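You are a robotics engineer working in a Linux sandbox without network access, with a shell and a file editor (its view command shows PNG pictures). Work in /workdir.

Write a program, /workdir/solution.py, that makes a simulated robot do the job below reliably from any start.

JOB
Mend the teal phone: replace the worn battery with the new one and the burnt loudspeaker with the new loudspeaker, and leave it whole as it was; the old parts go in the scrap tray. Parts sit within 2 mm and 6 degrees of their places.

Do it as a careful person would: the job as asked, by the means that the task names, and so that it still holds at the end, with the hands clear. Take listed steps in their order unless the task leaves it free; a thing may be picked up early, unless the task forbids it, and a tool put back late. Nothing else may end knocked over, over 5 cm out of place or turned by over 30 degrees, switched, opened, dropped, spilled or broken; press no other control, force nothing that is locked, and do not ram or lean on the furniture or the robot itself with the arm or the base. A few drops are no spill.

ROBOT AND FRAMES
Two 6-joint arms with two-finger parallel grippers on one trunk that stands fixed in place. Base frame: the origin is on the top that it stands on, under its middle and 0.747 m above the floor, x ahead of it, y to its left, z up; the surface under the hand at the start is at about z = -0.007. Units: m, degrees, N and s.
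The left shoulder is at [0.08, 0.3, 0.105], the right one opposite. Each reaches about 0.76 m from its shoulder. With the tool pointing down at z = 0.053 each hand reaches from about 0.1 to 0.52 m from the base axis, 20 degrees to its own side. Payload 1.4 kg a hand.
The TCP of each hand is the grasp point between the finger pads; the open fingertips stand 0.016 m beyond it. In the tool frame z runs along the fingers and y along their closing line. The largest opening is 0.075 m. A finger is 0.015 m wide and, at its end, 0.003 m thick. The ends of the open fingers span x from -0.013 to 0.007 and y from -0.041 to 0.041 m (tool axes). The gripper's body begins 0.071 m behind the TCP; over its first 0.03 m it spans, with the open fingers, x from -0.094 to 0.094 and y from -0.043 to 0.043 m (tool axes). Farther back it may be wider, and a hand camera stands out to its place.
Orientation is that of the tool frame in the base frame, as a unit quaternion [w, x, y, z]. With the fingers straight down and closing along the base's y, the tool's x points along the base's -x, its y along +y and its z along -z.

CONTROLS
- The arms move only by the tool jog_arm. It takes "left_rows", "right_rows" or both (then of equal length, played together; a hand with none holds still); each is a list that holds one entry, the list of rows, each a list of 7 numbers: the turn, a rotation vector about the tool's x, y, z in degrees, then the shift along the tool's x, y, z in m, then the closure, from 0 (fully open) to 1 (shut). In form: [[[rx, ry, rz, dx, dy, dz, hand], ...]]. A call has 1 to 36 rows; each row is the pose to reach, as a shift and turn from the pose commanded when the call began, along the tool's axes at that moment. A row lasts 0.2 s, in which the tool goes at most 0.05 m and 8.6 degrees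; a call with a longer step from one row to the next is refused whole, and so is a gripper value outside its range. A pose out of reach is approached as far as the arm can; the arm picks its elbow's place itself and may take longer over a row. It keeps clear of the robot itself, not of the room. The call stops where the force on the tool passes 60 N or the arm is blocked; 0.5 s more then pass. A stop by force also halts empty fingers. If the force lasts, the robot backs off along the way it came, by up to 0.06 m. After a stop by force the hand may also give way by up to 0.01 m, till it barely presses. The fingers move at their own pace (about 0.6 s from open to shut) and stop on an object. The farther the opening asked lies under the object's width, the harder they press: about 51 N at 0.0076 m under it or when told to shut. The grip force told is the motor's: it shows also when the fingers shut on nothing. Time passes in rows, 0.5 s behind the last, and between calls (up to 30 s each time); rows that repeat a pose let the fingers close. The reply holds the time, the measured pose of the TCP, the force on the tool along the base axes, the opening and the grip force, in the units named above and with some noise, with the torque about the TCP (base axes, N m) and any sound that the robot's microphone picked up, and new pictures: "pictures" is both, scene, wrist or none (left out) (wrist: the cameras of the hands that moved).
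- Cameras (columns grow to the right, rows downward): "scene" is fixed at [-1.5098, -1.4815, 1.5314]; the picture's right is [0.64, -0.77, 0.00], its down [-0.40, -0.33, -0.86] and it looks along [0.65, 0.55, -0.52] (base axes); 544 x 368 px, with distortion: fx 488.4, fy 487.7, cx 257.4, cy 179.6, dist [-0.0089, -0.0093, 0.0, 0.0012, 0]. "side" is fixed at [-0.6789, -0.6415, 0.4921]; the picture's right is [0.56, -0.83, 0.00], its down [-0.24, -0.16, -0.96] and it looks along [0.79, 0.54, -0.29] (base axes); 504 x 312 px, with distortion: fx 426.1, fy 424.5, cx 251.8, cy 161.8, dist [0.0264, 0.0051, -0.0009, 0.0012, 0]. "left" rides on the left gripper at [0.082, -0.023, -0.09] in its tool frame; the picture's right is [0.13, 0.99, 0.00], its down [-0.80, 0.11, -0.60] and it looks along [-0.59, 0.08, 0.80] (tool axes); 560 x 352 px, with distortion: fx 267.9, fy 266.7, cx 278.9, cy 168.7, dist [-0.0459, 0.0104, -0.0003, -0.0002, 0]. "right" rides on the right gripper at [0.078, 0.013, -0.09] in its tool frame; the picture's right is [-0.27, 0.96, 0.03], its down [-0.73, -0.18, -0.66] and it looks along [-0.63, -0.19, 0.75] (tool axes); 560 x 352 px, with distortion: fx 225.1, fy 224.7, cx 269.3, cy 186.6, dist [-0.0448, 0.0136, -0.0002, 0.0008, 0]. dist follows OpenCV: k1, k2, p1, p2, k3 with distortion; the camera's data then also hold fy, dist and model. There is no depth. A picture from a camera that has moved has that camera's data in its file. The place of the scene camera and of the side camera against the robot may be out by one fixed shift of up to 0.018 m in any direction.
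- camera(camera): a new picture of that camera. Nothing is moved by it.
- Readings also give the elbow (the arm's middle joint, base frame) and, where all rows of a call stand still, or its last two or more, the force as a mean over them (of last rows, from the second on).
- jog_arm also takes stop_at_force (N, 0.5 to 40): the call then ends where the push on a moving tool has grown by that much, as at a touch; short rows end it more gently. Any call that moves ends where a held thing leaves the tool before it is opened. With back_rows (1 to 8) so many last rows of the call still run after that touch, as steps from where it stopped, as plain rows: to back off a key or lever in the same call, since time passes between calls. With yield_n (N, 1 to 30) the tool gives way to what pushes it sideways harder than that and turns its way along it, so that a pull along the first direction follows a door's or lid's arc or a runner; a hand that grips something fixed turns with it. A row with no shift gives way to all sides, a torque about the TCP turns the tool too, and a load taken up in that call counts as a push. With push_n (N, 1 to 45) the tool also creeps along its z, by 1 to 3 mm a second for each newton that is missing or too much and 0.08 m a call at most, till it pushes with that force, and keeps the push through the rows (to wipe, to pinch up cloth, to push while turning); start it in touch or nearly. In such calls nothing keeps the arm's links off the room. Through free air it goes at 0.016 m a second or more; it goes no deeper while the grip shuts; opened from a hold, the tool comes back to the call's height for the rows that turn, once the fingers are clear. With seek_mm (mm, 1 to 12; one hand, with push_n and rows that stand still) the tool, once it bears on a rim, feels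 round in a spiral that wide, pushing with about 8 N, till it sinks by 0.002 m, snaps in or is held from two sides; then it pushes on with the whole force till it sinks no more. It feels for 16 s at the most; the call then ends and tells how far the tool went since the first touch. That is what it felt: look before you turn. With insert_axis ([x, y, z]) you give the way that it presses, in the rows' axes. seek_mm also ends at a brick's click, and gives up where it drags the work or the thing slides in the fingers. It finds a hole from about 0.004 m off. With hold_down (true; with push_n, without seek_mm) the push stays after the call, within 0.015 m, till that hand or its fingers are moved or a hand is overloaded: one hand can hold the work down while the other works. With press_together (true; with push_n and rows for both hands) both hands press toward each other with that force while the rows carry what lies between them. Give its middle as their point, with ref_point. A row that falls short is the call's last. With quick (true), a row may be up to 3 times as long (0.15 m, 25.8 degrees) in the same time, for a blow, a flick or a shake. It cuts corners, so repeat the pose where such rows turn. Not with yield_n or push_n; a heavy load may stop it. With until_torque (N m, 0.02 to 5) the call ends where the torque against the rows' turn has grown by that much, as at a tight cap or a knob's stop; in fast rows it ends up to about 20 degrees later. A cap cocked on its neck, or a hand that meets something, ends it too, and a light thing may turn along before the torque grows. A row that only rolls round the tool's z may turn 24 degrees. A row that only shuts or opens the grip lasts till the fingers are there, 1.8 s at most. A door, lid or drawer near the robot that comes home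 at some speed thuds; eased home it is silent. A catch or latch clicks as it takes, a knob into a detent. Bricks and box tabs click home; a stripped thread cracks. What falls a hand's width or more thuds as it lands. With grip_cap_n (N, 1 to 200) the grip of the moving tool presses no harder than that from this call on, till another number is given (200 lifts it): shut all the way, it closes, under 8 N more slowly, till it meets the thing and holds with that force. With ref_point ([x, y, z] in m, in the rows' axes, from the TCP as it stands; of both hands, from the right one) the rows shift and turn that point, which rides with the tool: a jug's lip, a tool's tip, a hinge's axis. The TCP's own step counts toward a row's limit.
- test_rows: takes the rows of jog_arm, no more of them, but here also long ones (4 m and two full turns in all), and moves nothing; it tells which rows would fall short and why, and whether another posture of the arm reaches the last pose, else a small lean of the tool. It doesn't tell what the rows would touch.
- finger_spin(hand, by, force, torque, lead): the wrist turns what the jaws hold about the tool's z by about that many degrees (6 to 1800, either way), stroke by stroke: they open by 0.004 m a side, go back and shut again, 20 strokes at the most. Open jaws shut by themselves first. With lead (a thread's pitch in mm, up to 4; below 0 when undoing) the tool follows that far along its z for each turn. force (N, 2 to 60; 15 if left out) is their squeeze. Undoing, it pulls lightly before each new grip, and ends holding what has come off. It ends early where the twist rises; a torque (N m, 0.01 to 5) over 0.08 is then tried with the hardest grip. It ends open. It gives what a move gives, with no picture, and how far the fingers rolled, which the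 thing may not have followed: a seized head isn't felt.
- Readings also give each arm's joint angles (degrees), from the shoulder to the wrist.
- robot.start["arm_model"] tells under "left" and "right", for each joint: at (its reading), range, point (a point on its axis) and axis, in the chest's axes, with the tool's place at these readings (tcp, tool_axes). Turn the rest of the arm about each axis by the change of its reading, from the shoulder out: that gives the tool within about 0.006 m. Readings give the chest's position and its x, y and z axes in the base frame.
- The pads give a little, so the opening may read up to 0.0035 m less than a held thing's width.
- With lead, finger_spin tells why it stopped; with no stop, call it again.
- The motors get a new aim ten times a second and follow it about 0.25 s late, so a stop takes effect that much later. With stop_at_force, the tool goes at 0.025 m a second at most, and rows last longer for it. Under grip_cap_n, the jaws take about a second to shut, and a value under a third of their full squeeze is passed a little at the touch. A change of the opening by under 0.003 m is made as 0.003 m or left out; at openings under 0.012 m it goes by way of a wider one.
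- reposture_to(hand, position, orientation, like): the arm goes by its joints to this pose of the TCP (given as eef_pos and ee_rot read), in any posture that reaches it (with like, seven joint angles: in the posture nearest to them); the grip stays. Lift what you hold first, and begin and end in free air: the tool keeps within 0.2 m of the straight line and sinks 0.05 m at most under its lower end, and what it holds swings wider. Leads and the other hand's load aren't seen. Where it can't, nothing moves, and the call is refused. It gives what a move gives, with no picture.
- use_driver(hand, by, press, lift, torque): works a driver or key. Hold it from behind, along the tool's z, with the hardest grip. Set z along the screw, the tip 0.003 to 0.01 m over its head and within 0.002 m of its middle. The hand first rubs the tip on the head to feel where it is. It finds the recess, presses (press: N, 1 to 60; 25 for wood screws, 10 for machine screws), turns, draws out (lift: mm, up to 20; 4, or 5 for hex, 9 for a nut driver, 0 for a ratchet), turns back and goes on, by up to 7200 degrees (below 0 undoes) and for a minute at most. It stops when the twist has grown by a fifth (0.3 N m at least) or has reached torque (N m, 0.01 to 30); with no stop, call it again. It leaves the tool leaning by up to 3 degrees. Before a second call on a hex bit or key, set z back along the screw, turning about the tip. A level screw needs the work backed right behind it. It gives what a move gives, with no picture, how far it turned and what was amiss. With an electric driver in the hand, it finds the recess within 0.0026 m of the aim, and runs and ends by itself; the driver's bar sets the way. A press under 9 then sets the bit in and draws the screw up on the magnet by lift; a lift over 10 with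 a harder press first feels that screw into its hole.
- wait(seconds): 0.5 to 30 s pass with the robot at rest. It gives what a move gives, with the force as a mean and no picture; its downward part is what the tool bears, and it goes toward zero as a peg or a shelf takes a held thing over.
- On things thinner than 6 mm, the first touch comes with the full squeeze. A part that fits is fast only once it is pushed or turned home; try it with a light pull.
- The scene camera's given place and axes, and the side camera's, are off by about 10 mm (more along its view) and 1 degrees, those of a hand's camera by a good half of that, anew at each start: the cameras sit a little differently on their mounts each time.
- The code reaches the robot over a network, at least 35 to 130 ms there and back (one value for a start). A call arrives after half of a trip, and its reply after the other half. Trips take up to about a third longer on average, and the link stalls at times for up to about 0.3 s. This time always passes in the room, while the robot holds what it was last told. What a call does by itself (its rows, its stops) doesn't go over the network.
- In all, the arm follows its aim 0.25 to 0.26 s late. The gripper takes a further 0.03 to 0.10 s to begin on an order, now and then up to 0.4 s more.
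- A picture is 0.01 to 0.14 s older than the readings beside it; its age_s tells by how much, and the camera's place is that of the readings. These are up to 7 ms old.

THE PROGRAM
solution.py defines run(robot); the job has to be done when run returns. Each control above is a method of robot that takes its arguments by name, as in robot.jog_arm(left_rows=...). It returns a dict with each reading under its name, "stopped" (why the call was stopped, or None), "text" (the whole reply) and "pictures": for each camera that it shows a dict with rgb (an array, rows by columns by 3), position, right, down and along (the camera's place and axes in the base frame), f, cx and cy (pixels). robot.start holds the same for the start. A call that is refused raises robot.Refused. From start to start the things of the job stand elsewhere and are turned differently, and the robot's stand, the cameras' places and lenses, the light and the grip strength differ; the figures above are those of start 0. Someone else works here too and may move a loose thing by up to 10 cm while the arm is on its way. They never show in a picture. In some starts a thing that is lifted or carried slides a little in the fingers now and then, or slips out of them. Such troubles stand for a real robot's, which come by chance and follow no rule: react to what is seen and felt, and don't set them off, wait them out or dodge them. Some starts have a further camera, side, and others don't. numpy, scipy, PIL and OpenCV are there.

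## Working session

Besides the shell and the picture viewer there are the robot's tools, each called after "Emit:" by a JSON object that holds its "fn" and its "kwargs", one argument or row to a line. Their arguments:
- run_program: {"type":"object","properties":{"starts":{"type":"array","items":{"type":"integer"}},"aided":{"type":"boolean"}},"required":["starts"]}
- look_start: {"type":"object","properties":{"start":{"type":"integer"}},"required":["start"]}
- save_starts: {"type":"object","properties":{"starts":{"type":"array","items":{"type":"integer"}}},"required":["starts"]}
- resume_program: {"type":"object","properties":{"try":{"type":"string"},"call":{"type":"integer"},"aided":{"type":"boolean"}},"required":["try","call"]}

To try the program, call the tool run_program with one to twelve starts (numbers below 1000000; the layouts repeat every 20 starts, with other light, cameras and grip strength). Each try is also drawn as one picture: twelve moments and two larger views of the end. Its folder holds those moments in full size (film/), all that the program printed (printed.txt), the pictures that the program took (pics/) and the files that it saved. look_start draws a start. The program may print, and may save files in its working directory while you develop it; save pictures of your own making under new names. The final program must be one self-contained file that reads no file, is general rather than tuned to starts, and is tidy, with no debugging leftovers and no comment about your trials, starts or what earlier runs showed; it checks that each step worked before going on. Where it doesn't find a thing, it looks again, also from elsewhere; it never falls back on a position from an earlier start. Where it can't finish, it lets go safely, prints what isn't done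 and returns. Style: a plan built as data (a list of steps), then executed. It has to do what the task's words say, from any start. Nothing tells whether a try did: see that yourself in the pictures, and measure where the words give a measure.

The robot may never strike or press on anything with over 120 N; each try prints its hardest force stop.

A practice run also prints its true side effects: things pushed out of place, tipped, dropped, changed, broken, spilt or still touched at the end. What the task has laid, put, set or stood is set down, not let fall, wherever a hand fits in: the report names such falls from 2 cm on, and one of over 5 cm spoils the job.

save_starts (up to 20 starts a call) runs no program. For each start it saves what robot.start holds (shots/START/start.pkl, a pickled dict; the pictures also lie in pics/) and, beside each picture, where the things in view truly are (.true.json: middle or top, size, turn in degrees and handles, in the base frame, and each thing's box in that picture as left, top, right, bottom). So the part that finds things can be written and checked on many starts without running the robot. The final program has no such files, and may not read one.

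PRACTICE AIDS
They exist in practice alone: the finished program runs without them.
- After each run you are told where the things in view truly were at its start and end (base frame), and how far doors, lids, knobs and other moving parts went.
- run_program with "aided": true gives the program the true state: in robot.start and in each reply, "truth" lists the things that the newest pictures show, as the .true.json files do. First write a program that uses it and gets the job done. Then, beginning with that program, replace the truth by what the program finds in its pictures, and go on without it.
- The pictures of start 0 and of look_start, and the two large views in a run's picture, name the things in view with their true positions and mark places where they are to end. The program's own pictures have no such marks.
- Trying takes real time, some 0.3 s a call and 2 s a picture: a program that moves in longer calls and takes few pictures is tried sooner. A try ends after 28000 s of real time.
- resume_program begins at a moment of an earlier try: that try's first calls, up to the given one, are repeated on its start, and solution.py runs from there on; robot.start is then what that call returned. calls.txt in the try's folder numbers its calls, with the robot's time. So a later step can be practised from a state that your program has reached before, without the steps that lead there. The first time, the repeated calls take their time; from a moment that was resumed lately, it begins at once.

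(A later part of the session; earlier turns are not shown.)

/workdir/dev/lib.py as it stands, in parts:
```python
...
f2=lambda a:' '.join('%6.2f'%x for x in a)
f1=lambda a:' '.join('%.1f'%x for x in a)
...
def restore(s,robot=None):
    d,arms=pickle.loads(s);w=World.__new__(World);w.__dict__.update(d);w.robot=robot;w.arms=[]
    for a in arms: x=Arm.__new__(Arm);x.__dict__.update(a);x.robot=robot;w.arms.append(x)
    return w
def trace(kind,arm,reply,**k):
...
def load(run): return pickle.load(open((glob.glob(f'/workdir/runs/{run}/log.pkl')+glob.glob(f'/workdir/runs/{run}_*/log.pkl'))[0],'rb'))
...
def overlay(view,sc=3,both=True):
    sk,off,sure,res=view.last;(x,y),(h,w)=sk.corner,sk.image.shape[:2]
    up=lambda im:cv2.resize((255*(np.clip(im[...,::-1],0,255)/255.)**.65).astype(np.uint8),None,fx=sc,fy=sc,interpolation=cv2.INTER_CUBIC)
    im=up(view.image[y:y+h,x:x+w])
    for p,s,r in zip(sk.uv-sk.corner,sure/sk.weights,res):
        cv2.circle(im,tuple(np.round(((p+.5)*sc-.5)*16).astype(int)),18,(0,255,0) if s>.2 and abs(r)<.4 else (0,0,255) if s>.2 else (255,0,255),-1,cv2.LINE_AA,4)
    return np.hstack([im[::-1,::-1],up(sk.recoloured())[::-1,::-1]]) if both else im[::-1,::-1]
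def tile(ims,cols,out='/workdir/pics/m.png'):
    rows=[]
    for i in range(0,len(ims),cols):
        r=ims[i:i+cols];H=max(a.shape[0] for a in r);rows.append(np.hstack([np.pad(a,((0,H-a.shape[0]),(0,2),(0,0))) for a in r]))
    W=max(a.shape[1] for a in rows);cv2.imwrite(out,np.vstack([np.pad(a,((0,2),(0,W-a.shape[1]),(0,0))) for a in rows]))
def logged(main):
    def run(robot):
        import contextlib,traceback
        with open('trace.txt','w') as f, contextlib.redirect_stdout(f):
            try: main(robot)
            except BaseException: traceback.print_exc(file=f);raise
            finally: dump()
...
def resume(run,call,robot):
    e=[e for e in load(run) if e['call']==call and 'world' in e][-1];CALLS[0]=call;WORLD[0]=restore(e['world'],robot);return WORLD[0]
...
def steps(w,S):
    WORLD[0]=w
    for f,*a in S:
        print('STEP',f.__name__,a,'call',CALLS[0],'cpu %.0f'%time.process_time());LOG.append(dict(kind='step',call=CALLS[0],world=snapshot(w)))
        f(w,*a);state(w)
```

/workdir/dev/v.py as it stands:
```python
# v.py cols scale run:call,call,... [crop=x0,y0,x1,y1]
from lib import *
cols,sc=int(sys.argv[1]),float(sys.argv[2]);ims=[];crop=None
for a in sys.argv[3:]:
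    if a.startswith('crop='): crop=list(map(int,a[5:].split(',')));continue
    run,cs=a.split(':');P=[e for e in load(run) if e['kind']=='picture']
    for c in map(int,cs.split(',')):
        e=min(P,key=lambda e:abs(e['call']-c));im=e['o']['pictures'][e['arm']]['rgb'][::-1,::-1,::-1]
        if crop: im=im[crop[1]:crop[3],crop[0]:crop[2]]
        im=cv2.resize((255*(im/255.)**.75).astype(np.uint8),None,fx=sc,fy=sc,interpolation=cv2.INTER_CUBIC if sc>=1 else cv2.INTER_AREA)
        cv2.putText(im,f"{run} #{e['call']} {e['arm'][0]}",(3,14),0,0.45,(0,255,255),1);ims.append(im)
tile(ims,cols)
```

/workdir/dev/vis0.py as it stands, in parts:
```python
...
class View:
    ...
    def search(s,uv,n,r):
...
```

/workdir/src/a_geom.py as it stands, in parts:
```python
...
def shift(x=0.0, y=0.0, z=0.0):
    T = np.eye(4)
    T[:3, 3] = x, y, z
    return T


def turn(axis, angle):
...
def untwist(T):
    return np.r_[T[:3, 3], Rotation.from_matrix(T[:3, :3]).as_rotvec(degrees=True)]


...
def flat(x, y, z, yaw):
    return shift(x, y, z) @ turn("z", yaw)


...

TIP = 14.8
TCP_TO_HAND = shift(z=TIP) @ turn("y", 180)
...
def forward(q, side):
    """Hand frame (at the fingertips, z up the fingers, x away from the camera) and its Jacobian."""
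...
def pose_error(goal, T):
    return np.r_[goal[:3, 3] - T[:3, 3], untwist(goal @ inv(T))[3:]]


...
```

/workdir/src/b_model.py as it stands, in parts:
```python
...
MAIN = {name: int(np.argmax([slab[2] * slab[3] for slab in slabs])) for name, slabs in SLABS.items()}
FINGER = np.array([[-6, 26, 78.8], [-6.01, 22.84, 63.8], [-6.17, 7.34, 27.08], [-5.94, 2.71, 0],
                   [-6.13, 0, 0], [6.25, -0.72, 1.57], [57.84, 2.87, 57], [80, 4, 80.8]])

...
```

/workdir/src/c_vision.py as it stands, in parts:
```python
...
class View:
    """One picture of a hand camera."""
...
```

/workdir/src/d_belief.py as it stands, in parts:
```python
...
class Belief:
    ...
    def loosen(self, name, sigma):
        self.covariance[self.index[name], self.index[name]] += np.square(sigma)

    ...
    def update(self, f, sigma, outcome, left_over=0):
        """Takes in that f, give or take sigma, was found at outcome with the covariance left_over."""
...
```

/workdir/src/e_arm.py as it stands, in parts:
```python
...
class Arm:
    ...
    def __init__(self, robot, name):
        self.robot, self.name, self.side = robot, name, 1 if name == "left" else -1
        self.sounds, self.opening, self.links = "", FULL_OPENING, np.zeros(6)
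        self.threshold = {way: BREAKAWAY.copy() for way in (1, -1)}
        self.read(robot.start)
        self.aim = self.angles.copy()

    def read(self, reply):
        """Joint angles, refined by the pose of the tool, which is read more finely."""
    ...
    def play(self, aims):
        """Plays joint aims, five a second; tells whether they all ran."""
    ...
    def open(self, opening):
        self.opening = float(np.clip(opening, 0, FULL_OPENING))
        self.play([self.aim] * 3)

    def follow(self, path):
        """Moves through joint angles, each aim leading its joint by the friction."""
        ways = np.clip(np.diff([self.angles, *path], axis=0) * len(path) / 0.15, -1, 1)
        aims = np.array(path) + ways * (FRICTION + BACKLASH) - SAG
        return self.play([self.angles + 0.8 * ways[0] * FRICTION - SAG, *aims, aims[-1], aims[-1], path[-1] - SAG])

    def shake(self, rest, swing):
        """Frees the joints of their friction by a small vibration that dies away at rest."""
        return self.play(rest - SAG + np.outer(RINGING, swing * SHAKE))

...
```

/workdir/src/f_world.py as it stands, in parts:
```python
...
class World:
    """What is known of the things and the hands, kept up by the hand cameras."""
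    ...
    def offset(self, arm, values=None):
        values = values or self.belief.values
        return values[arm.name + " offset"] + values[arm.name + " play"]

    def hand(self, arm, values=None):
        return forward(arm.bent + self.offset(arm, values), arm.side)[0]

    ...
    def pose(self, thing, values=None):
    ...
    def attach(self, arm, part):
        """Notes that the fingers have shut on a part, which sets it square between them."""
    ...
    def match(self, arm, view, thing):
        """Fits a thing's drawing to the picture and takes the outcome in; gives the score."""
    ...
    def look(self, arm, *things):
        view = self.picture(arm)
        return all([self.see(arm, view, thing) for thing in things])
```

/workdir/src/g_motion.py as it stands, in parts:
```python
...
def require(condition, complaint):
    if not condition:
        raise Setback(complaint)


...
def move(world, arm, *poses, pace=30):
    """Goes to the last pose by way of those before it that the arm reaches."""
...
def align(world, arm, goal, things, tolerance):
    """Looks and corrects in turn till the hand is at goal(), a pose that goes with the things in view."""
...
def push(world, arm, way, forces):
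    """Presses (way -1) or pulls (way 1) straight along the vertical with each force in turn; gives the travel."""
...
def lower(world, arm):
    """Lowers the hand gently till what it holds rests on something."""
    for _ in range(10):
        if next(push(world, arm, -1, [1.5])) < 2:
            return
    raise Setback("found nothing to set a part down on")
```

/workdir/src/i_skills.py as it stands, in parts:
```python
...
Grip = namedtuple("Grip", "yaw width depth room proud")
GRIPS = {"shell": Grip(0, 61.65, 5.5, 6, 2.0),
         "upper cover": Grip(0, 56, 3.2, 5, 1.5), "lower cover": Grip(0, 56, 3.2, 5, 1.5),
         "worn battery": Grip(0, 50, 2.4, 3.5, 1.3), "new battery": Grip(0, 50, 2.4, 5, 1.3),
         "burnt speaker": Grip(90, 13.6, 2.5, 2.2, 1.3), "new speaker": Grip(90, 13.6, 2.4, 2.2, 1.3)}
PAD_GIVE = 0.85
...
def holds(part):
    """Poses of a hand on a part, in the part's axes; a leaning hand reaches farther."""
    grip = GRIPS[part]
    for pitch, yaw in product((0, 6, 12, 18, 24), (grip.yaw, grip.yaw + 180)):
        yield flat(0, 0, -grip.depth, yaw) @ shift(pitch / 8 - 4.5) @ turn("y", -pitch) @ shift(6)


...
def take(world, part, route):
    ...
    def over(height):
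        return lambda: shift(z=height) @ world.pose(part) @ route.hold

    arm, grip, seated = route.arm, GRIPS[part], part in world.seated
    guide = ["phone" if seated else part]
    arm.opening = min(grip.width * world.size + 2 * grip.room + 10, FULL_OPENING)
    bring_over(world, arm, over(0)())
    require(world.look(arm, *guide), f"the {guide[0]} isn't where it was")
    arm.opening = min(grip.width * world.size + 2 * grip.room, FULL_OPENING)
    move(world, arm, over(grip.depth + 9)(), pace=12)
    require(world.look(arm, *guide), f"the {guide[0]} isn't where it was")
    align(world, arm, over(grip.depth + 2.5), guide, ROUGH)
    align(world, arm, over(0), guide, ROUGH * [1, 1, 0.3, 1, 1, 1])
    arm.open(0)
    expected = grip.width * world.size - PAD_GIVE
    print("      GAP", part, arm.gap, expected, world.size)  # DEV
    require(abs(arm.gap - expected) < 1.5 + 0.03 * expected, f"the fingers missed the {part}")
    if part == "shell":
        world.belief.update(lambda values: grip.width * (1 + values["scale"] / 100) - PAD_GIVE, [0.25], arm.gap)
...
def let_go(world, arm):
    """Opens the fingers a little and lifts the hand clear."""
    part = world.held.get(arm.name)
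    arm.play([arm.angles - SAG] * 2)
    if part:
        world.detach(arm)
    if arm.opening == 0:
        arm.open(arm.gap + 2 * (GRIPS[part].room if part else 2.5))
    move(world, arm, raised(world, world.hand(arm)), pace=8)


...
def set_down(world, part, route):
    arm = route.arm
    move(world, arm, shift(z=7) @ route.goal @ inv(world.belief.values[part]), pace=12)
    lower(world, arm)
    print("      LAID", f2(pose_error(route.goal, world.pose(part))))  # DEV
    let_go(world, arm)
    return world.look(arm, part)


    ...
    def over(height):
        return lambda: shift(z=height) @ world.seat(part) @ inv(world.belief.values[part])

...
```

View /workdir/pics/m.png

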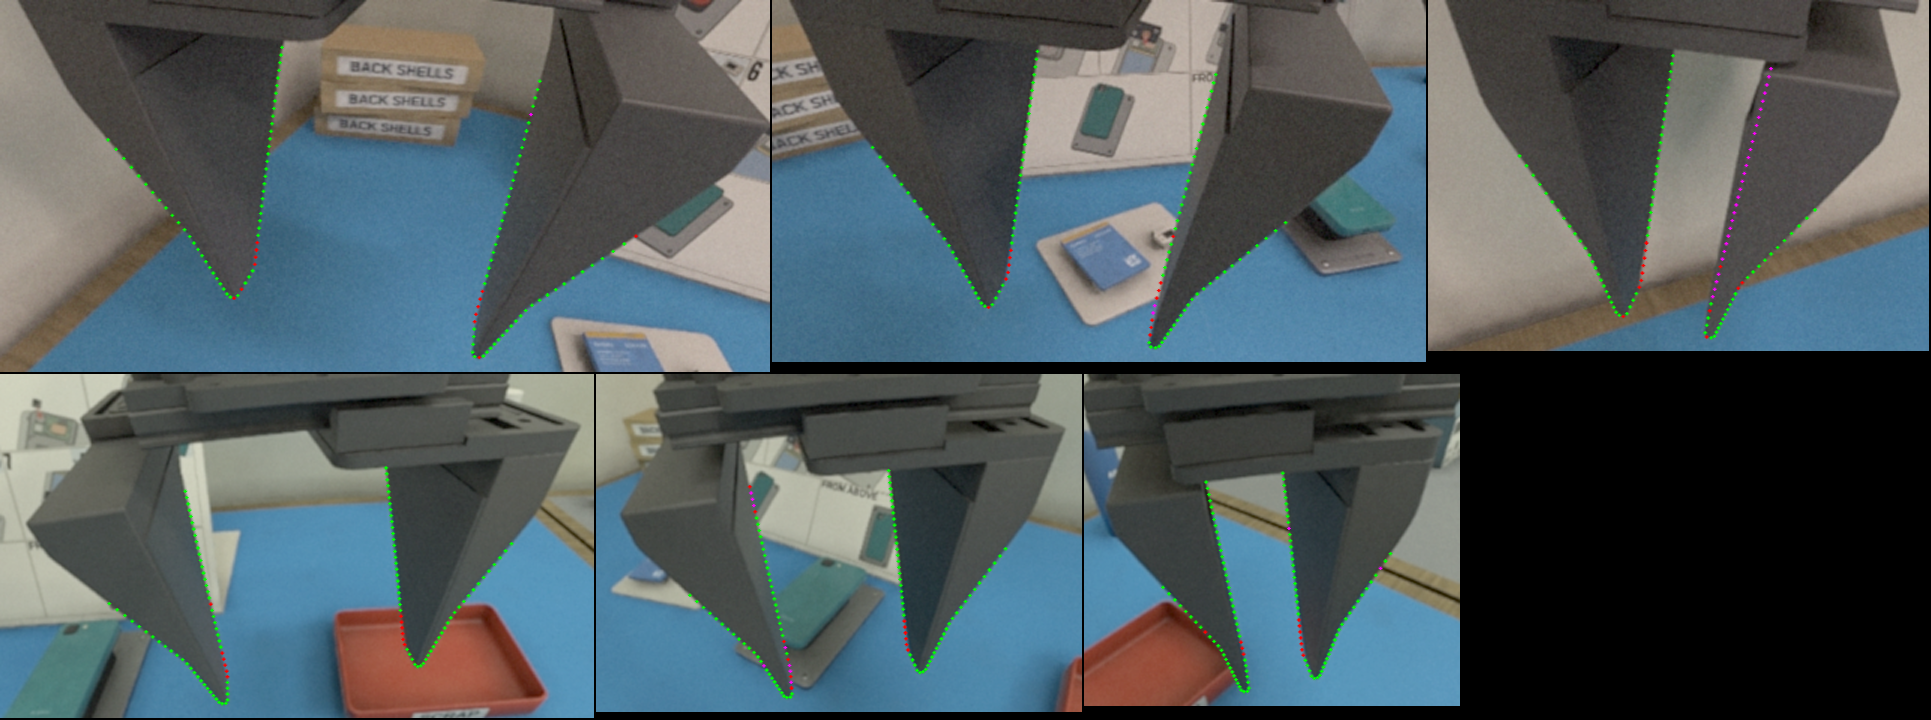

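```bash
cd /workdir/src; cat > /workdir/dev/ed.py <<'E'
def sub(f,*pairs):
    f='/workdir/src/'+[x for x in __import__('os').listdir('/workdir/src') if x.startswith(f+'_')][0];s=open(f).read()
    for a,b in zip(pairs[::2],pairs[1::2]):
        assert s.count(a)==1,(s.count(a),a);s=s.replace(a,b)
    open(f,'w').write(s)
def func(f,name,new):
    import re
    f='/workdir/src/'+[x for x in __import__('os').listdir('/workdir/src') if x.startswith(f+'_')][0];s=open(f).read()
    m=re.search(r'^( *)def %s\(.*\n(?:\n*\1 .*\n)+'%name,s,re.M);assert m,name
    a,b=s[:m.start()],s[m.end():]
    if not new: a=a.rstrip('\n')+'\n'
    open(f,'w').write(a+new+b)
E
cd ../dev; python3 - <<'E'
from ed import *
sub('a','TIP = 14.8','TIP = 16.3')
sub('b','''FINGER = np.array([[-6, 26, 78.8], [-6.01, 22.84, 63.8], [-6.17, 7.34, 27.08], [-5.94, 2.71, 0],
                   [-6.13, 0, 0], [6.25, -0.72, 1.57], [57.84, 2.87, 57], [80, 4, 80.8]])''','''FINGER = np.array([[-6, 26, 80.4], [-6.01, 22.84, 65.4], [-6.17, 7.34, 28.68], [-5.94, 2.71, 1.6],
                   [-6.13, 0, 1.6], [6.25, -0.72, 3.17], [57.84, 2.87, 58.6], [80, 4, 82.4]])''')
sub('g','181.5','183')
sub('e','self.threshold = {','self.has_touched = False\n        self.threshold = {')
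func('g','lower','''def feel(world, arm, goal, things):
    """Learns where the fingertips end, seen from their camera, by touching the surface at goal()."""
    align(world, arm, lambda: shift(z=3) @ goal(), things, ROUGH)
    list(push(world, arm, -1, (3, 7)))
    arm.relax()
    require(world.look(arm, *things), f"lost sight of the {things[0]}")
    print("      FELT", f2(pose_error(goal(), world.hand(arm))), world.size)  # DEV
    world.belief.loosen(arm.name + " mount", [0.1, 0.3, 1, 0, 0, 0])
    world.belief.update(lambda values: goal(values)[2:3, 3] - world.hand(arm, values)[2, 3], [0.1], 0)
    arm.has_touched = True
''')
sub('e','''    def follow(self, path):''','''    def relax(self):
        self.play([self.angles - SAG] * 2)

    def follow(self, path):''')
sub('i','''        return lambda: shift(z=height) @ world.pose(part) @ route.hold
''','''        return lambda values=None: shift(z=height) @ world.pose(part, values) @ route.hold
''','''    arm.opening = min(grip.width * world.size + 2 * grip.room, FULL_OPENING)
    move(world, arm, over(grip.depth + 9)(), pace=12)
''','''    if not arm.has_touched and grip.width > 30:
        arm.opening = grip.width - 20
        move(world, arm, over(grip.depth + 10)(), pace=12)
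        world.look(arm, *guide)
        feel(world, arm, over(grip.depth), guide)
        move(world, arm, over(grip.depth + 6)(), pace=6)
    arm.opening = min(grip.width * world.size + 2 * grip.room, FULL_OPENING)
    move(world, arm, over(grip.depth + 9)(), pace=12)
''','''shift(pitch / 8 - 4.5) @ turn("y", -pitch) @ shift(6)''','''shift(pitch / 8 - 6) @ turn("y", -pitch) @ shift(7)''',
'''    arm.play([arm.angles - SAG] * 2)
    if part''','''    arm.relax()
    if part''',
'''    move(world, arm, shift(z=7) @ route.goal @ inv(world.belief.values[part]), pace=12)
    lower(world, arm)
''','''    resting = route.goal @ inv(world.belief.values[part])
    move(world, arm, shift(z=9) @ resting, pace=12)
    move(world, arm, shift(z=-6) @ resting, pace=3)
''','Grip(0, 61.65, 5.5, 6, 2.0)','Grip(0, 61.65, 5, 6, 2.0)','Grip(90, 13.6, 2.5,','Grip(90, 13.6, 2.3,','Grip(90, 13.6, 2.4,','Grip(90, 13.6, 2.2,')
E
cat > ../solution.py <<'E'
import sys;sys.path.insert(0,'/workdir/dev')
from lib import *
STEPS=[(survey,),(find_phone,),(calibrate,),(find_tray,),(find,'new battery'),(find,'new speaker'),
 (set_aside,'shell'),(set_aside,'upper cover'),(set_aside,'lower cover'),(scrap,'worn battery'),(scrap,'burnt speaker'),
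 (install,'new battery'),(install,'new speaker'),(install,'upper cover'),(install,'lower cover'),(install,'shell')]
@logged
def run(robot): steps(World(robot),STEPS)
E
cat > g.sh <<'E'
#!/bin/bash
# g.sh run pattern
for d in /workdir/runs/$1*; do echo "== $(basename $d)"; grep -E "$2|Setback|Error" $d/trace.txt | sed 's/^ *//; s/  */ /g' | cut -c1-${3:-170}; done
E
chmod +x g.sh
```

```text
(no output)
```

Emit:
{"fn": "run_program", "kwargs": {
  "starts": [13,0]
}}

```text
start 13: the program crashed; ended at 305 s after 213 calls; force stops 0; side effects: ph speaker old is still touched; picture: runs/023_start13/film.png
truly, at the start (base frame, m): phone frame middle [0.343, -0.093, 0.028], turned -94.0 degrees; battery middle [0.333, 0.131, 0.011], turned -74.0 degrees; loudspeaker middle [0.338, 0.073, 0.011], turned 106.0 degrees; back shell middle [0.343, -0.093, 0.031], turned -94.0 degrees; scrap top [0.324, -0.414, 0.0], turned -95.0 degrees; scrap tray middle [0.324, -0.414, 0.009], turned -95.0 degrees; parts rest middle [0.337, 0.108, 0.002], turned -79.0 degrees; shell carton middle [0.631, 0.373, 0.083], turned -75.0 degrees; shell carton middle [0.633, 0.379, 0.048], turned -70.0 degrees; shell carton middle [0.634, 0.385, 0.014], turned -77.0 degrees; leaflet middle [0.547, -0.023, 0.126], turned -95.0 degrees; air duster can middle [0.586, -0.589, 0.082], turned -44.0 degrees
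truly, at the end (base frame, m): phone frame middle [0.343, -0.093, 0.028], turned -94.0 degrees; camera module middle [0.396, -0.082, 0.03], turned -94.0 degrees; battery middle [0.333, 0.131, 0.011], turned -74.0 degrees; loudspeaker middle [0.338, 0.073, 0.011], turned 106.0 degrees; large board cover middle [0.337, -0.228, -0.001], turned -90.0 degrees; narrow bottom cover middle [0.238, -0.229, -0.001], turned -91.0 degrees; back shell middle [0.157, 0.024, 0.0], turned 45.0 degrees; worn battery middle [0.327, -0.385, 0.002], turned -90.0 degrees; burnt loudspeaker middle [0.294, -0.099, 0.058], turned -94.0 degrees; scrap top [0.324, -0.414, 0.0], turned -95.0 degrees; parts rest middle [0.337, 0.108, 0.002], turned -79.0 degrees; leaflet middle [0.547, -0.023, 0.126], turned -95.0 degrees; scrap tray middle [0.324, -0.414, 0.009], turned -95.0 degrees
Traceback (most recent call last):
  File "/workdir/dev/lib.py", line 50, in run
    try: main(robot)
         ~~~~^^^^^^^
  File "solution.py", line 7, in run
    def run(robot): steps(World(robot),STEPS)
                    ~~~~~^^^^^^^^^^^^^^^^^^^^
  File "/workdir/dev/lib.py", line 69, in steps
    f(w,*a);state(w)
    ~^^^^^^
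  File "/workdir/src/i_skills.py", line 201, in scrap
    route = fetch(world, part, tray_places)
  File "/workdir/src/i_skills.py", line 148, in fetch
    take(world, part, route)
    ~~~~^^^^^^^^^^^^^^^^^^^^
  File "/workdir/src/i_skills.py", line 125, in take
    require(world.look(arm, part), f"the {part} doesn't show in the hand")
    ~~~~~~~^^^^^^^^^^^^^^^^^^^^^^^^^^^^^^^^^^^^^^^^^^^^^^^^^^^^^^^^^^^^^^^
  File "/workdir/src/g_motion.py", line 18, in require
    raise Setback(complaint)
lib.Setback: the burnt speaker doesn't show in the hand

start 0: the program crashed; ended at 138 s after 94 calls; force stops 0; side effects: ph shell is still touched; picture: runs/023_start0/film.png
truly, at the start (base frame, m): phone frame middle [0.35, 0.038, 0.026], turned -100.0 degrees; battery middle [0.287, 0.245, 0.007], turned 127.0 degrees; back shell middle [0.35, 0.038, 0.029], turned -100.0 degrees; scrap top [0.313, -0.282, -0.003], turned -97.0 degrees; scrap tray middle [0.313, -0.282, 0.006], turned -97.0 degrees; parts rest middle [0.295, 0.216, -0.001], turned -71.0 degrees; air duster can middle [0.584, -0.496, 0.083], turned -68.0 degrees; leaflet middle [0.602, -0.088, 0.116], turned -100.0 degrees; shell carton middle [0.723, 0.417, 0.077], turned -111.0 degrees; shell carton middle [0.728, 0.421, 0.044], turned -106.0 degrees; shell carton middle [0.732, 0.424, 0.01], turned -113.0 degrees
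truly, at the end (base frame, m): phone frame middle [0.35, 0.038, 0.026], turned -100.0 degrees; battery middle [0.287, 0.245, 0.007], turned 127.0 degrees; loudspeaker middle [0.309, 0.18, 0.007], turned 87.0 degrees; back shell middle [0.35, 0.038, 0.03], turned -100.0 degrees; scrap top [0.313, -0.282, -0.003], turned -97.0 degrees; parts rest middle [0.295, 0.216, -0.001], turned -71.0 degrees; scrap tray middle [0.313, -0.282, 0.006], turned -97.0 degrees; leaflet middle [0.602, -0.088, 0.116], turned -100.0 degrees; air duster can middle [0.584, -0.496, 0.083], turned -68.0 degrees
Traceback (most recent call last):
  File "/workdir/dev/lib.py", line 50, in run
    try: main(robot)
         ~~~~^^^^^^^
  File "solution.py", line 7, in run
    def run(robot): steps(World(robot),STEPS)
                    ~~~~~^^^^^^^^^^^^^^^^^^^^
  File "/workdir/dev/lib.py", line 69, in steps
    f(w,*a);state(w)
    ~^^^^^^
  File "/workdir/src/i_skills.py", line 197, in set_aside
    lay_on_bench(world, part, fetch(world, part, free_places))
                              ~~~~~^^^^^^^^^^^^^^^^^^^^^^^^^^
  File "/workdir/src/i_skills.py", line 148, in fetch
    take(world, part, route)
    ~~~~^^^^^^^^^^^^^^^^^^^^
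  File "/workdir/src/i_skills.py", line 123, in take
    raise Setback(f"the {part} didn't come off")
lib.Setback: the shell didn't come off
```

```bash
cd /workdir; dev/g.sh 023 "STEP (set|scr|ins)|FELT|GAP|GRIPPED|pop'|LAID|BELOW|TRAY|BEFORE| AT |HOME"
```

```text
== 023_start0
TRAY 330.4 -268.7 157.3 128.5 85.91438293457031
TRAY 323.7 -271.3 150.1 117.6 85.2363510131836
STEP set_aside ['shell'] call 59 cpu 12
FELT 0.06 -0.49 0.16 0.36 -0.12 -0.20 0.995462688699112
GAP shell 60.8 60.59147606549875 0.9966176166342053
GRIPPED 0.33 0.06 0.10 -0.13 -0.06 0.08 0.9976794572912101
raise Setback(f"the {part} didn't come off")
lib.Setback: the shell didn't come off
== 023_start13
TRAY 333.2 -425.5 175.3 131.3 84.0938491821289
TRAY 325.1 -421.3 170.4 121.8 84.2894058227539
STEP set_aside ['shell'] call 59 cpu 11
FELT -1.05 -0.75 -2.77 -0.42 0.11 0.06 0.9752082368807004
GAP shell 58.4 57.921090148964424 0.9533023544033159
GRIPPED -0.25 0.05 -0.08 0.03 0.24 -0.05 0.9556497120392411
#89 play r n1 t140 p 355.2 -86.6 56.5 | dq 0.1 1.6 0.3 -0.1 -0.1 0.0 | F 0.0 0.6 -0.3 | gap 58.4 {'heard': 'pop'}
BELOW [245. 0. 0. 0.]
LAID 0.12 1.80 -4.81 -0.40 -0.30 0.13
STEP set_aside ['upper cover'] call 99 cpu 14
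GAP upper cover 53.1 52.61821187299928 0.9547894977321301
GRIPPED -0.19 -0.09 -0.23 0.29 0.36 -0.05 0.9547182948361843
#122 play r n1 t186 p 400.2 -88.5 67.2 | dq -0.0 1.4 -0.0 -0.4 -0.0 -0.0 | F -0.3 -0.2 -0.2 | gap 53.1 {'heard': 'pop'}
BELOW [159. 0. 0. 0.]
LAID 1.06 0.16 0.90 0.22 -0.07 -0.09
STEP set_aside ['lower cover'] call 132 cpu 16
GAP lower cover 53.1 52.65724470634514 0.9554865126133061
GRIPPED 0.27 -0.06 0.28 0.02 -0.36 -0.09 0.9555548764820858
#151 play r n1 t224 p 293.1 -88.3 32.9 | dq 0.0 3.1 2.6 -1.0 0.1 0.0 | F -2.9 -0.6 -10.9 | gap 53.1 {'heard': 'pop'}
BELOW [215. 0. 0. 0.]
LAID 2.71 -0.16 0.49 0.18 -1.10 0.59
STEP scrap ['worn battery'] call 161 cpu 18
GAP worn battery 47.0 46.92543885676177 0.9555087771352355
GRIPPED -0.45 -0.08 0.39 -0.48 -0.05 0.17 0.9555197002309703
#186 play r n1 t268 p 349.2 -85.2 55.2 | dq 0.0 2.9 1.3 -0.3 0.0 0.0 | F -0.4 0.0 -0.2 | gap 47.0 {'heard': 'pop'}
TRAY 325.1 -418.1 167.0 118.8 85.91438293457031
LAID 3.07 0.77 0.47 0.26 -0.28 0.33
STEP scrap ['burnt speaker'] call 196 cpu 20
GAP burnt speaker 12.0 12.13697638535581 0.9549247342173389
GRIPPED 0.11 0.52 0.30 0.25 0.22 -0.17 0.9548949401906633
#211 play r n1 t302 p 290.3 -100.1 36.4 | dq -0.0 1.7 0.8 -0.3 0.1 -0.0 | F 0.1 0.7 -1.7 | gap 12.0 {'heard': 'pop'}
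raise Setback(complaint)
lib.Setback: the burnt speaker doesn't show in the hand
```

```bash
cd /workdir; sed -i 's/traceback.print_exc(file=f);raise/traceback.print_exc(file=f)/' dev/lib.py; grep -A26 GRIPPED runs/023_start0/trace.txt | grep play | cut -c1-150; grep -A8 "#211 " runs/023_start13/trace.txt | cut -c1-150; cd dev;  python3 v.py 3 1.15 023_start13:91,98,104,124,131,153,188,195,213
```

```text
   #83 play l n1 t130 p 348.2 29.4 31.2 | dq 0.0 1.0 1.4 -1.0 0.1 -0.0 | F -1.5 2.0 -3.3 | gap 60.8 
   #84 play l n1 t130 p 348.1 29.3 31.6 | dq 0.1 1.5 1.7 -1.0 0.1 0.0 | F -2.8 1.8 -5.5 | gap 60.8 
   #85 play l n1 t131 p 348.4 29.2 31.9 | dq 0.1 1.9 2.0 -1.0 0.1 0.0 | F -2.2 1.1 -6.0 | gap 60.8 
   #86 play l n1 t132 p 348.7 29.4 32.2 | dq -0.0 2.4 2.2 -0.9 0.1 0.0 | F -2.4 2.4 -7.1 | gap 60.8 
   #87 play l n1 t133 p 347.9 28.6 32.6 | dq 0.2 2.9 2.5 -0.9 0.2 0.1 | F -2.2 1.3 -9.9 | gap 60.8 
   #88 play l n1 t134 p 348.0 28.7 32.9 | dq 0.2 3.4 2.8 -0.9 0.2 0.0 | F -3.2 1.5 -11.5 | gap 60.8 
   #89 play l n1 t134 p 348.7 29.2 33.2 | dq 0.1 3.9 3.1 -0.9 0.1 0.0 | F -3.2 1.3 -11.7 | gap 60.8 
   #90 play l n1 t135 p 349.3 29.5 33.4 | dq -0.0 4.4 3.3 -0.8 0.1 0.0 | F -3.0 2.5 -15.5 | gap 60.8 
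   #91 play l n1 t136 p 349.3 29.2 33.6 | dq 0.0 4.9 3.6 -0.9 0.2 0.0 | F -3.1 0.4 -15.2 | gap 60.8 
   #92 play l n1 t137 p 349.9 29.3 33.9 | dq -0.0 5.4 3.8 -0.9 0.2 0.0 | F -2.7 0.3 -16.6 | gap 60.8 
   #93 play l n1 t138 p 349.3 29.1 34.4 | dq 0.0 5.9 4.1 -0.8 0.2 0.0 | F -2.7 1.9 -17.7 | gap 60.8 
   #94 play l n1 t138 p 349.7 28.9 34.7 | dq -0.0 6.4 4.4 -0.8 0.1 0.0 | F -1.0 0.7 -18.1 | gap 60.8 
   #211 play r n1 t302 p 290.3 -100.1 36.4 | dq -0.0 1.7 0.8 -0.3 0.1 -0.0 | F 0.1 0.7 -1.7 | gap 12.0 {'heard': 'pop'}
      PUSH 6   1.86   1.38   5.60   0.24  -0.24  -0.04 pop
   #212 play r n6 t304 p 290.7 -99.7 58.7 | dq 0.1 0.2 -0.0 -0.0 0.1 0.0 | F 0.2 0.0 0.1 | gap 12.0 
   #213 picture right
      fit burnt speaker   0.03   0.11  -0.00  -0.66   0.02  -0.00  -0.02 score 0.37 share 0.49
      fit burnt speaker   0.02   0.11   0.01  -1.14   0.04  -0.07  -0.00 score 0.37 share 0.49
Traceback (most recent call last):
  File "/workdir/dev/lib.py", line 50, in run
    try: main(robot)
```

View /workdir/pics/m.png

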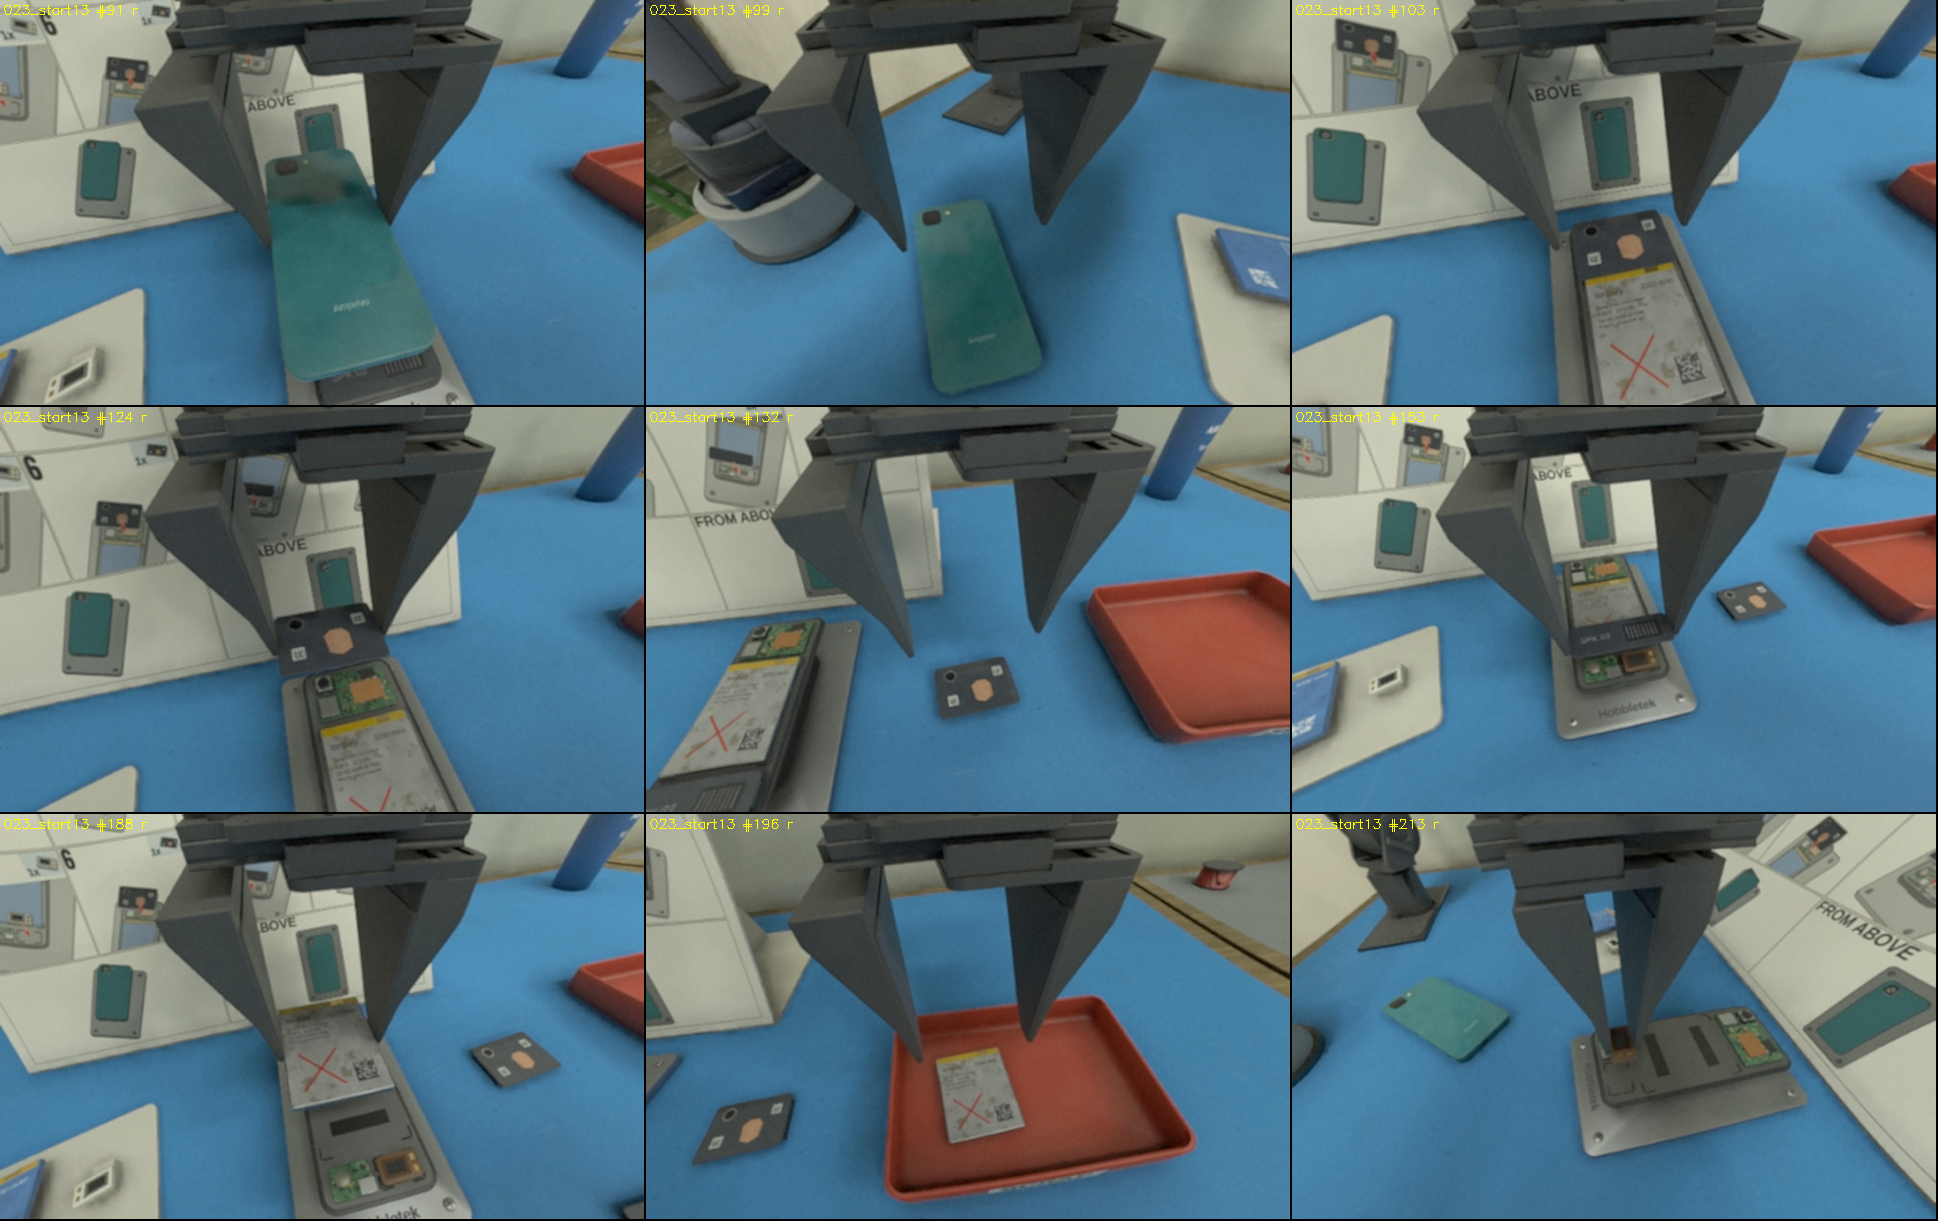

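```bash
cd /workdir; grep "PUSH" runs/023_start13/trace.txt | grep pop; cat > solution.py <<'E'
import sys;sys.path.insert(0,'/workdir/dev')
from lib import *
def pull(w,a,mode):
    start=a.angles;J=forward(start+w.offset(a),a.side)[1];a.sounds=''
    step,pn,pitch=np.linalg.solve(J,[0,0,1,0,0,0]),np.degrees(J[2])/1000/STIFFNESS,J[3:].T@w.hand(a)[:3,1]/STIFFNESS
    fx=np.degrees(J[:3].T@w.hand(a)[:3,0])/1000/STIFFNESS
    for F in range(0,31,2):
        if mode=='shake': a.shake(start+4*step+F*pn,1)
        if mode=='plain': a.play([start-SAG+4*step+F*pn])
        if mode=='cart': a.play([start-SAG+(4+2*F)*step])
        if mode=='rock': a.play([start-SAG+4*step+F*pn+k*.5*pitch for k in(1,1,-1,-1,0)])
        if mode=='side': a.play([start-SAG+4*step+F*pn+k*3*fx for k in(1,1,-1,-1,0)])
        d=J@(a.angles-start)
        if a.sounds: print('RES pull',mode,F,f1(d),a.sounds);a.sounds=''
        if d[2]>7: break
    print('RES end',mode,F,f1(d))
def seat(w,a,part,off=(0,0,0)):
    over=lambda h:(lambda:shift(z=h)@w.seat(part)@flat(off[0],off[1],0,off[2])@inv(w.belief.values[part]))
    T=['phone',part];p=GRIPS[part].proud;rel=lambda:f2(untwist(inv(w.seat(part))@w.pose(part)))
    move(w,a,over(p+7)(),pace=8);w.look(a,*T);align(w,a,over(p+5),T,ROUGH);align(w,a,over(p+1.5),T,EXACT);print('RES before',rel())
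    Fs=(1,4,8,12,16,20,25,30)
    for F,t in zip(Fs,push(w,a,-1,Fs)):
        w.look(a,*T);print('RES at',F,rel(),a.sounds,f1(a.force))
        if a.sounds: break
    a.relax();w.look(a,*T);print('RES home',rel());return a.sounds
@logged
def run(robot):
    w=resume('023_start0',82,robot);a=w.arms[0];w.attach(a,'shell')
    for mode in('shake','rock','side','cart','plain'):
        pull(w,a,mode);seat(w,a,'shell')
E
cp solution.py dev/x1.py
```

```text
      PUSH 14  11.33   7.20  24.52   2.14  -3.37  -0.02 pop
      PUSH 16  17.15   8.49  34.24   2.82  -5.23  -0.09 pop
      PUSH 12   0.02  -0.25   1.39  -0.01   0.01  -0.06 pop
      PUSH 20  12.02   7.05  23.50   2.10  -3.50  -0.04 pop
      PUSH 6   1.86   1.38   5.60   0.24  -0.24  -0.04 pop
```

Emit:
{"fn": "resume_program", "kwargs": {
  "try": "023_start0",
  "call": 82
}}

```text
start 0: the program ran to its end; ended at 152 s after 12 calls; force stops 0; side effects: ph shell is still touched; picture: runs/024_start0/film.png
truly, at the start (base frame, m): phone frame middle [0.35, 0.038, 0.026], turned -100.0 degrees; battery middle [0.287, 0.245, 0.007], turned 127.0 degrees; back shell middle [0.35, 0.038, 0.029], turned -100.0 degrees; scrap top [0.313, -0.282, -0.003], turned -97.0 degrees; scrap tray middle [0.313, -0.282, 0.006], turned -97.0 degrees; parts rest middle [0.295, 0.216, -0.001], turned -71.0 degrees; air duster can middle [0.584, -0.496, 0.083], turned -68.0 degrees; leaflet middle [0.602, -0.088, 0.116], turned -100.0 degrees; shell carton middle [0.723, 0.417, 0.077], turned -111.0 degrees; shell carton middle [0.728, 0.421, 0.044], turned -106.0 degrees; shell carton middle [0.732, 0.424, 0.01], turned -113.0 degrees
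truly, at the end (base frame, m): phone frame middle [0.35, 0.038, 0.026], turned -100.0 degrees; battery middle [0.287, 0.245, 0.007], turned 127.0 degrees; loudspeaker middle [0.309, 0.18, 0.007], turned 87.0 degrees; back shell middle [0.351, 0.04, 0.036], turned -100.0 degrees; scrap top [0.313, -0.282, -0.003], turned -97.0 degrees; parts rest middle [0.295, 0.216, -0.001], turned -71.0 degrees; scrap tray middle [0.313, -0.282, 0.006], turned -97.0 degrees; leaflet middle [0.602, -0.088, 0.116], turned -100.0 degrees; air duster can middle [0.584, -0.496, 0.083], turned -68.0 degrees
```

```bash
cd /workdir; dev/g.sh 024 "RES"
```

```text
== 024_start0
RES pull shake 14 -1.3 -3.2 28.3 -2.1 -0.8 0.0 pop
RES end shake 14 -1.3 -3.2 28.3 -2.1 -0.8 0.0
move(w,a,over(p+7)(),pace=8);w.look(a,*T);align(w,a,over(p+5),T,ROUGH);align(w,a,over(p+1.5),T,EXACT);print('RES before',rel())
raise Setback(complaint)
lib.Setback: lost sight of the shell
```

```bash
cd /workdir; grep -v settle runs/024_start0/trace.txt | head -30 | cut -c1-150; cd dev; cat > o.py <<'E'
# o.py cols scale run:call:thing,thing ...   overlays of fits
from lib import *
ims=[]
for a in sys.argv[3:]:
    run,cs,things=a.split(':');P=[e for e in load(run) if e['kind']=='picture']
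    for c in map(int,cs.split(',')):
        e=min(P,key=lambda e:abs(e['call']-c));w=restore(e['world']);arm=[a for a in w.arms if a.name==e['arm']][0];v=View(e['o']['pictures'][e['arm']])
        for t in things.split(','):
            t=[k for k in['phone',*SEATS] if t==k or t==''.join(x[0] for x in k.split())][0]
            print(run,e['call'],end='');w.match(arm,v,t);im=overlay(v,1);im=overlay(v,min(float(sys.argv[2]),900/im.shape[1],600/im.shape[0]));im=np.ascontiguousarray(im)
            cv2.putText(im,f"{run} #{e['call']} {t}",(3,12),0,.4,(0,255,255));ims.append(im)
tile(ims,int(sys.argv[1]))
E
python3 o.py 2 8 024_start0:92,94:p,s 023_start13:213:bs
```

```text
   #83 play l n9 t131 p 348.5 29.5 31.0 | dq 0.0 0.4 0.8 -0.7 0.1 -0.0 | F -1.9 0.2 -0.8 | gap 60.8 
   #84 play l n9 t134 p 348.4 29.8 31.5 | dq -0.0 1.0 0.9 -0.8 0.3 0.0 | F -1.2 0.5 -1.7 | gap 60.8 
   #85 play l n9 t136 p 348.0 29.3 31.8 | dq 0.1 1.5 1.2 -1.3 0.5 0.0 | F -1.9 3.2 -3.6 | gap 60.8 
   #86 play l n9 t138 p 348.3 29.4 32.3 | dq -0.0 2.0 1.4 -1.6 0.7 0.0 | F -0.9 1.0 -4.5 | gap 60.8 
   #87 play l n9 t141 p 348.1 29.4 32.4 | dq 0.0 2.5 1.7 -2.0 0.9 -0.0 | F 0.0 0.0 -5.0 | gap 60.8 
   #88 play l n9 t143 p 348.2 29.6 32.7 | dq -0.0 2.9 2.1 -2.5 1.2 -0.1 | F 0.0 0.2 -8.8 | gap 60.8 
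   #89 play l n9 t145 p 348.3 29.8 33.0 | dq -0.1 3.4 2.3 -2.9 1.3 -0.1 | F -1.7 0.6 -9.4 | gap 60.8 
   #90 play l n9 t148 p 346.6 26.3 59.6 | dq -0.0 1.2 0.8 -0.9 0.6 -0.1 | F 2.0 -0.8 0.2 | gap 60.8 {'heard': 'pop'}
RES pull shake 14 -1.3 -3.2 28.3 -2.1 -0.8 0.0 pop
RES end shake 14 -1.3 -3.2 28.3 -2.1 -0.8 0.0
   #91 play l n7 t150 p 348.3 31.3 39.9 | dq -0.1 0.1 0.4 0.2 -0.1 -0.1 | F -0.5 1.3 -0.4 | gap 60.8 
   #92 picture left
      fit phone          -1.14  -1.14  -0.16  -0.00   0.04  -0.31   0.02 score 0.82 share 0.05
      fit phone          -1.32  -1.31  -0.51   0.09   0.07  -0.45  -0.00 score 0.81 share 0.05
      fit shell          -0.13   0.13   0.08  -0.00   0.11   0.09  -0.04 score 0.57 share 0.81
   #93 play l n6 t152 p 349.6 30.9 37.5 | dq 0.1 0.4 0.0 0.3 0.1 -0.0 | F -1.8 1.8 -0.6 | gap 60.8 
   #94 picture left
      fit phone          -1.13  -1.04  -0.09   0.04   0.06  -0.32   0.04 score 0.83 share 0.05
      fit phone          -1.14  -1.06  -0.28   0.05   0.13  -0.37  -0.01 score 0.83 share 0.06
      fit shell           0.01   0.01   0.01  -0.01   0.02   0.00  -0.01 score 0.53 share 0.81
      fit shell           0.02   0.01   0.00   0.00   0.02   0.02  -0.00 score 0.53 share 0.81
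Traceback (most recent call last):
  File "/workdir/dev/lib.py", line 50, in run
    try: main(robot)
         ~~~~^^^^^^^
  File "solution.py", line 30, in run
    pull(w,a,mode);seat(w,a,'shell')
                   ~~~~^^^^^^^^^^^^^
  File "solution.py", line 20, in seat
    move(w,a,over(p+7)(),pace=8);w.look(a,*T);align(w,a,over(p+5),T,ROUGH);align(w,a,over(p+1.5),T,EXACT);print('RES before',rel())
024_start0 92      fit phone          -1.10  -1.12  -0.15  -0.01   0.04  -0.30   0.02 score 0.82 share 0.05
024_start0 92      fit shell           0.28   0.06   0.22   0.01   0.18   0.15  -0.00 score 0.59 share 0.81
024_start0 94      fit phone          -1.12  -1.03  -0.09   0.04   0.06  -0.32   0.04 score 0.83 share 0.05
024_start0 94      fit shell           0.02  -0.04   0.09  -0.03   0.11   0.07   0.01 score 0.57 share 0.81
023_start13 213      fit burnt speaker   0.02   0.11  -0.01  -0.64   0.02  -0.01  -0.02 score 0.37 share 0.49
```

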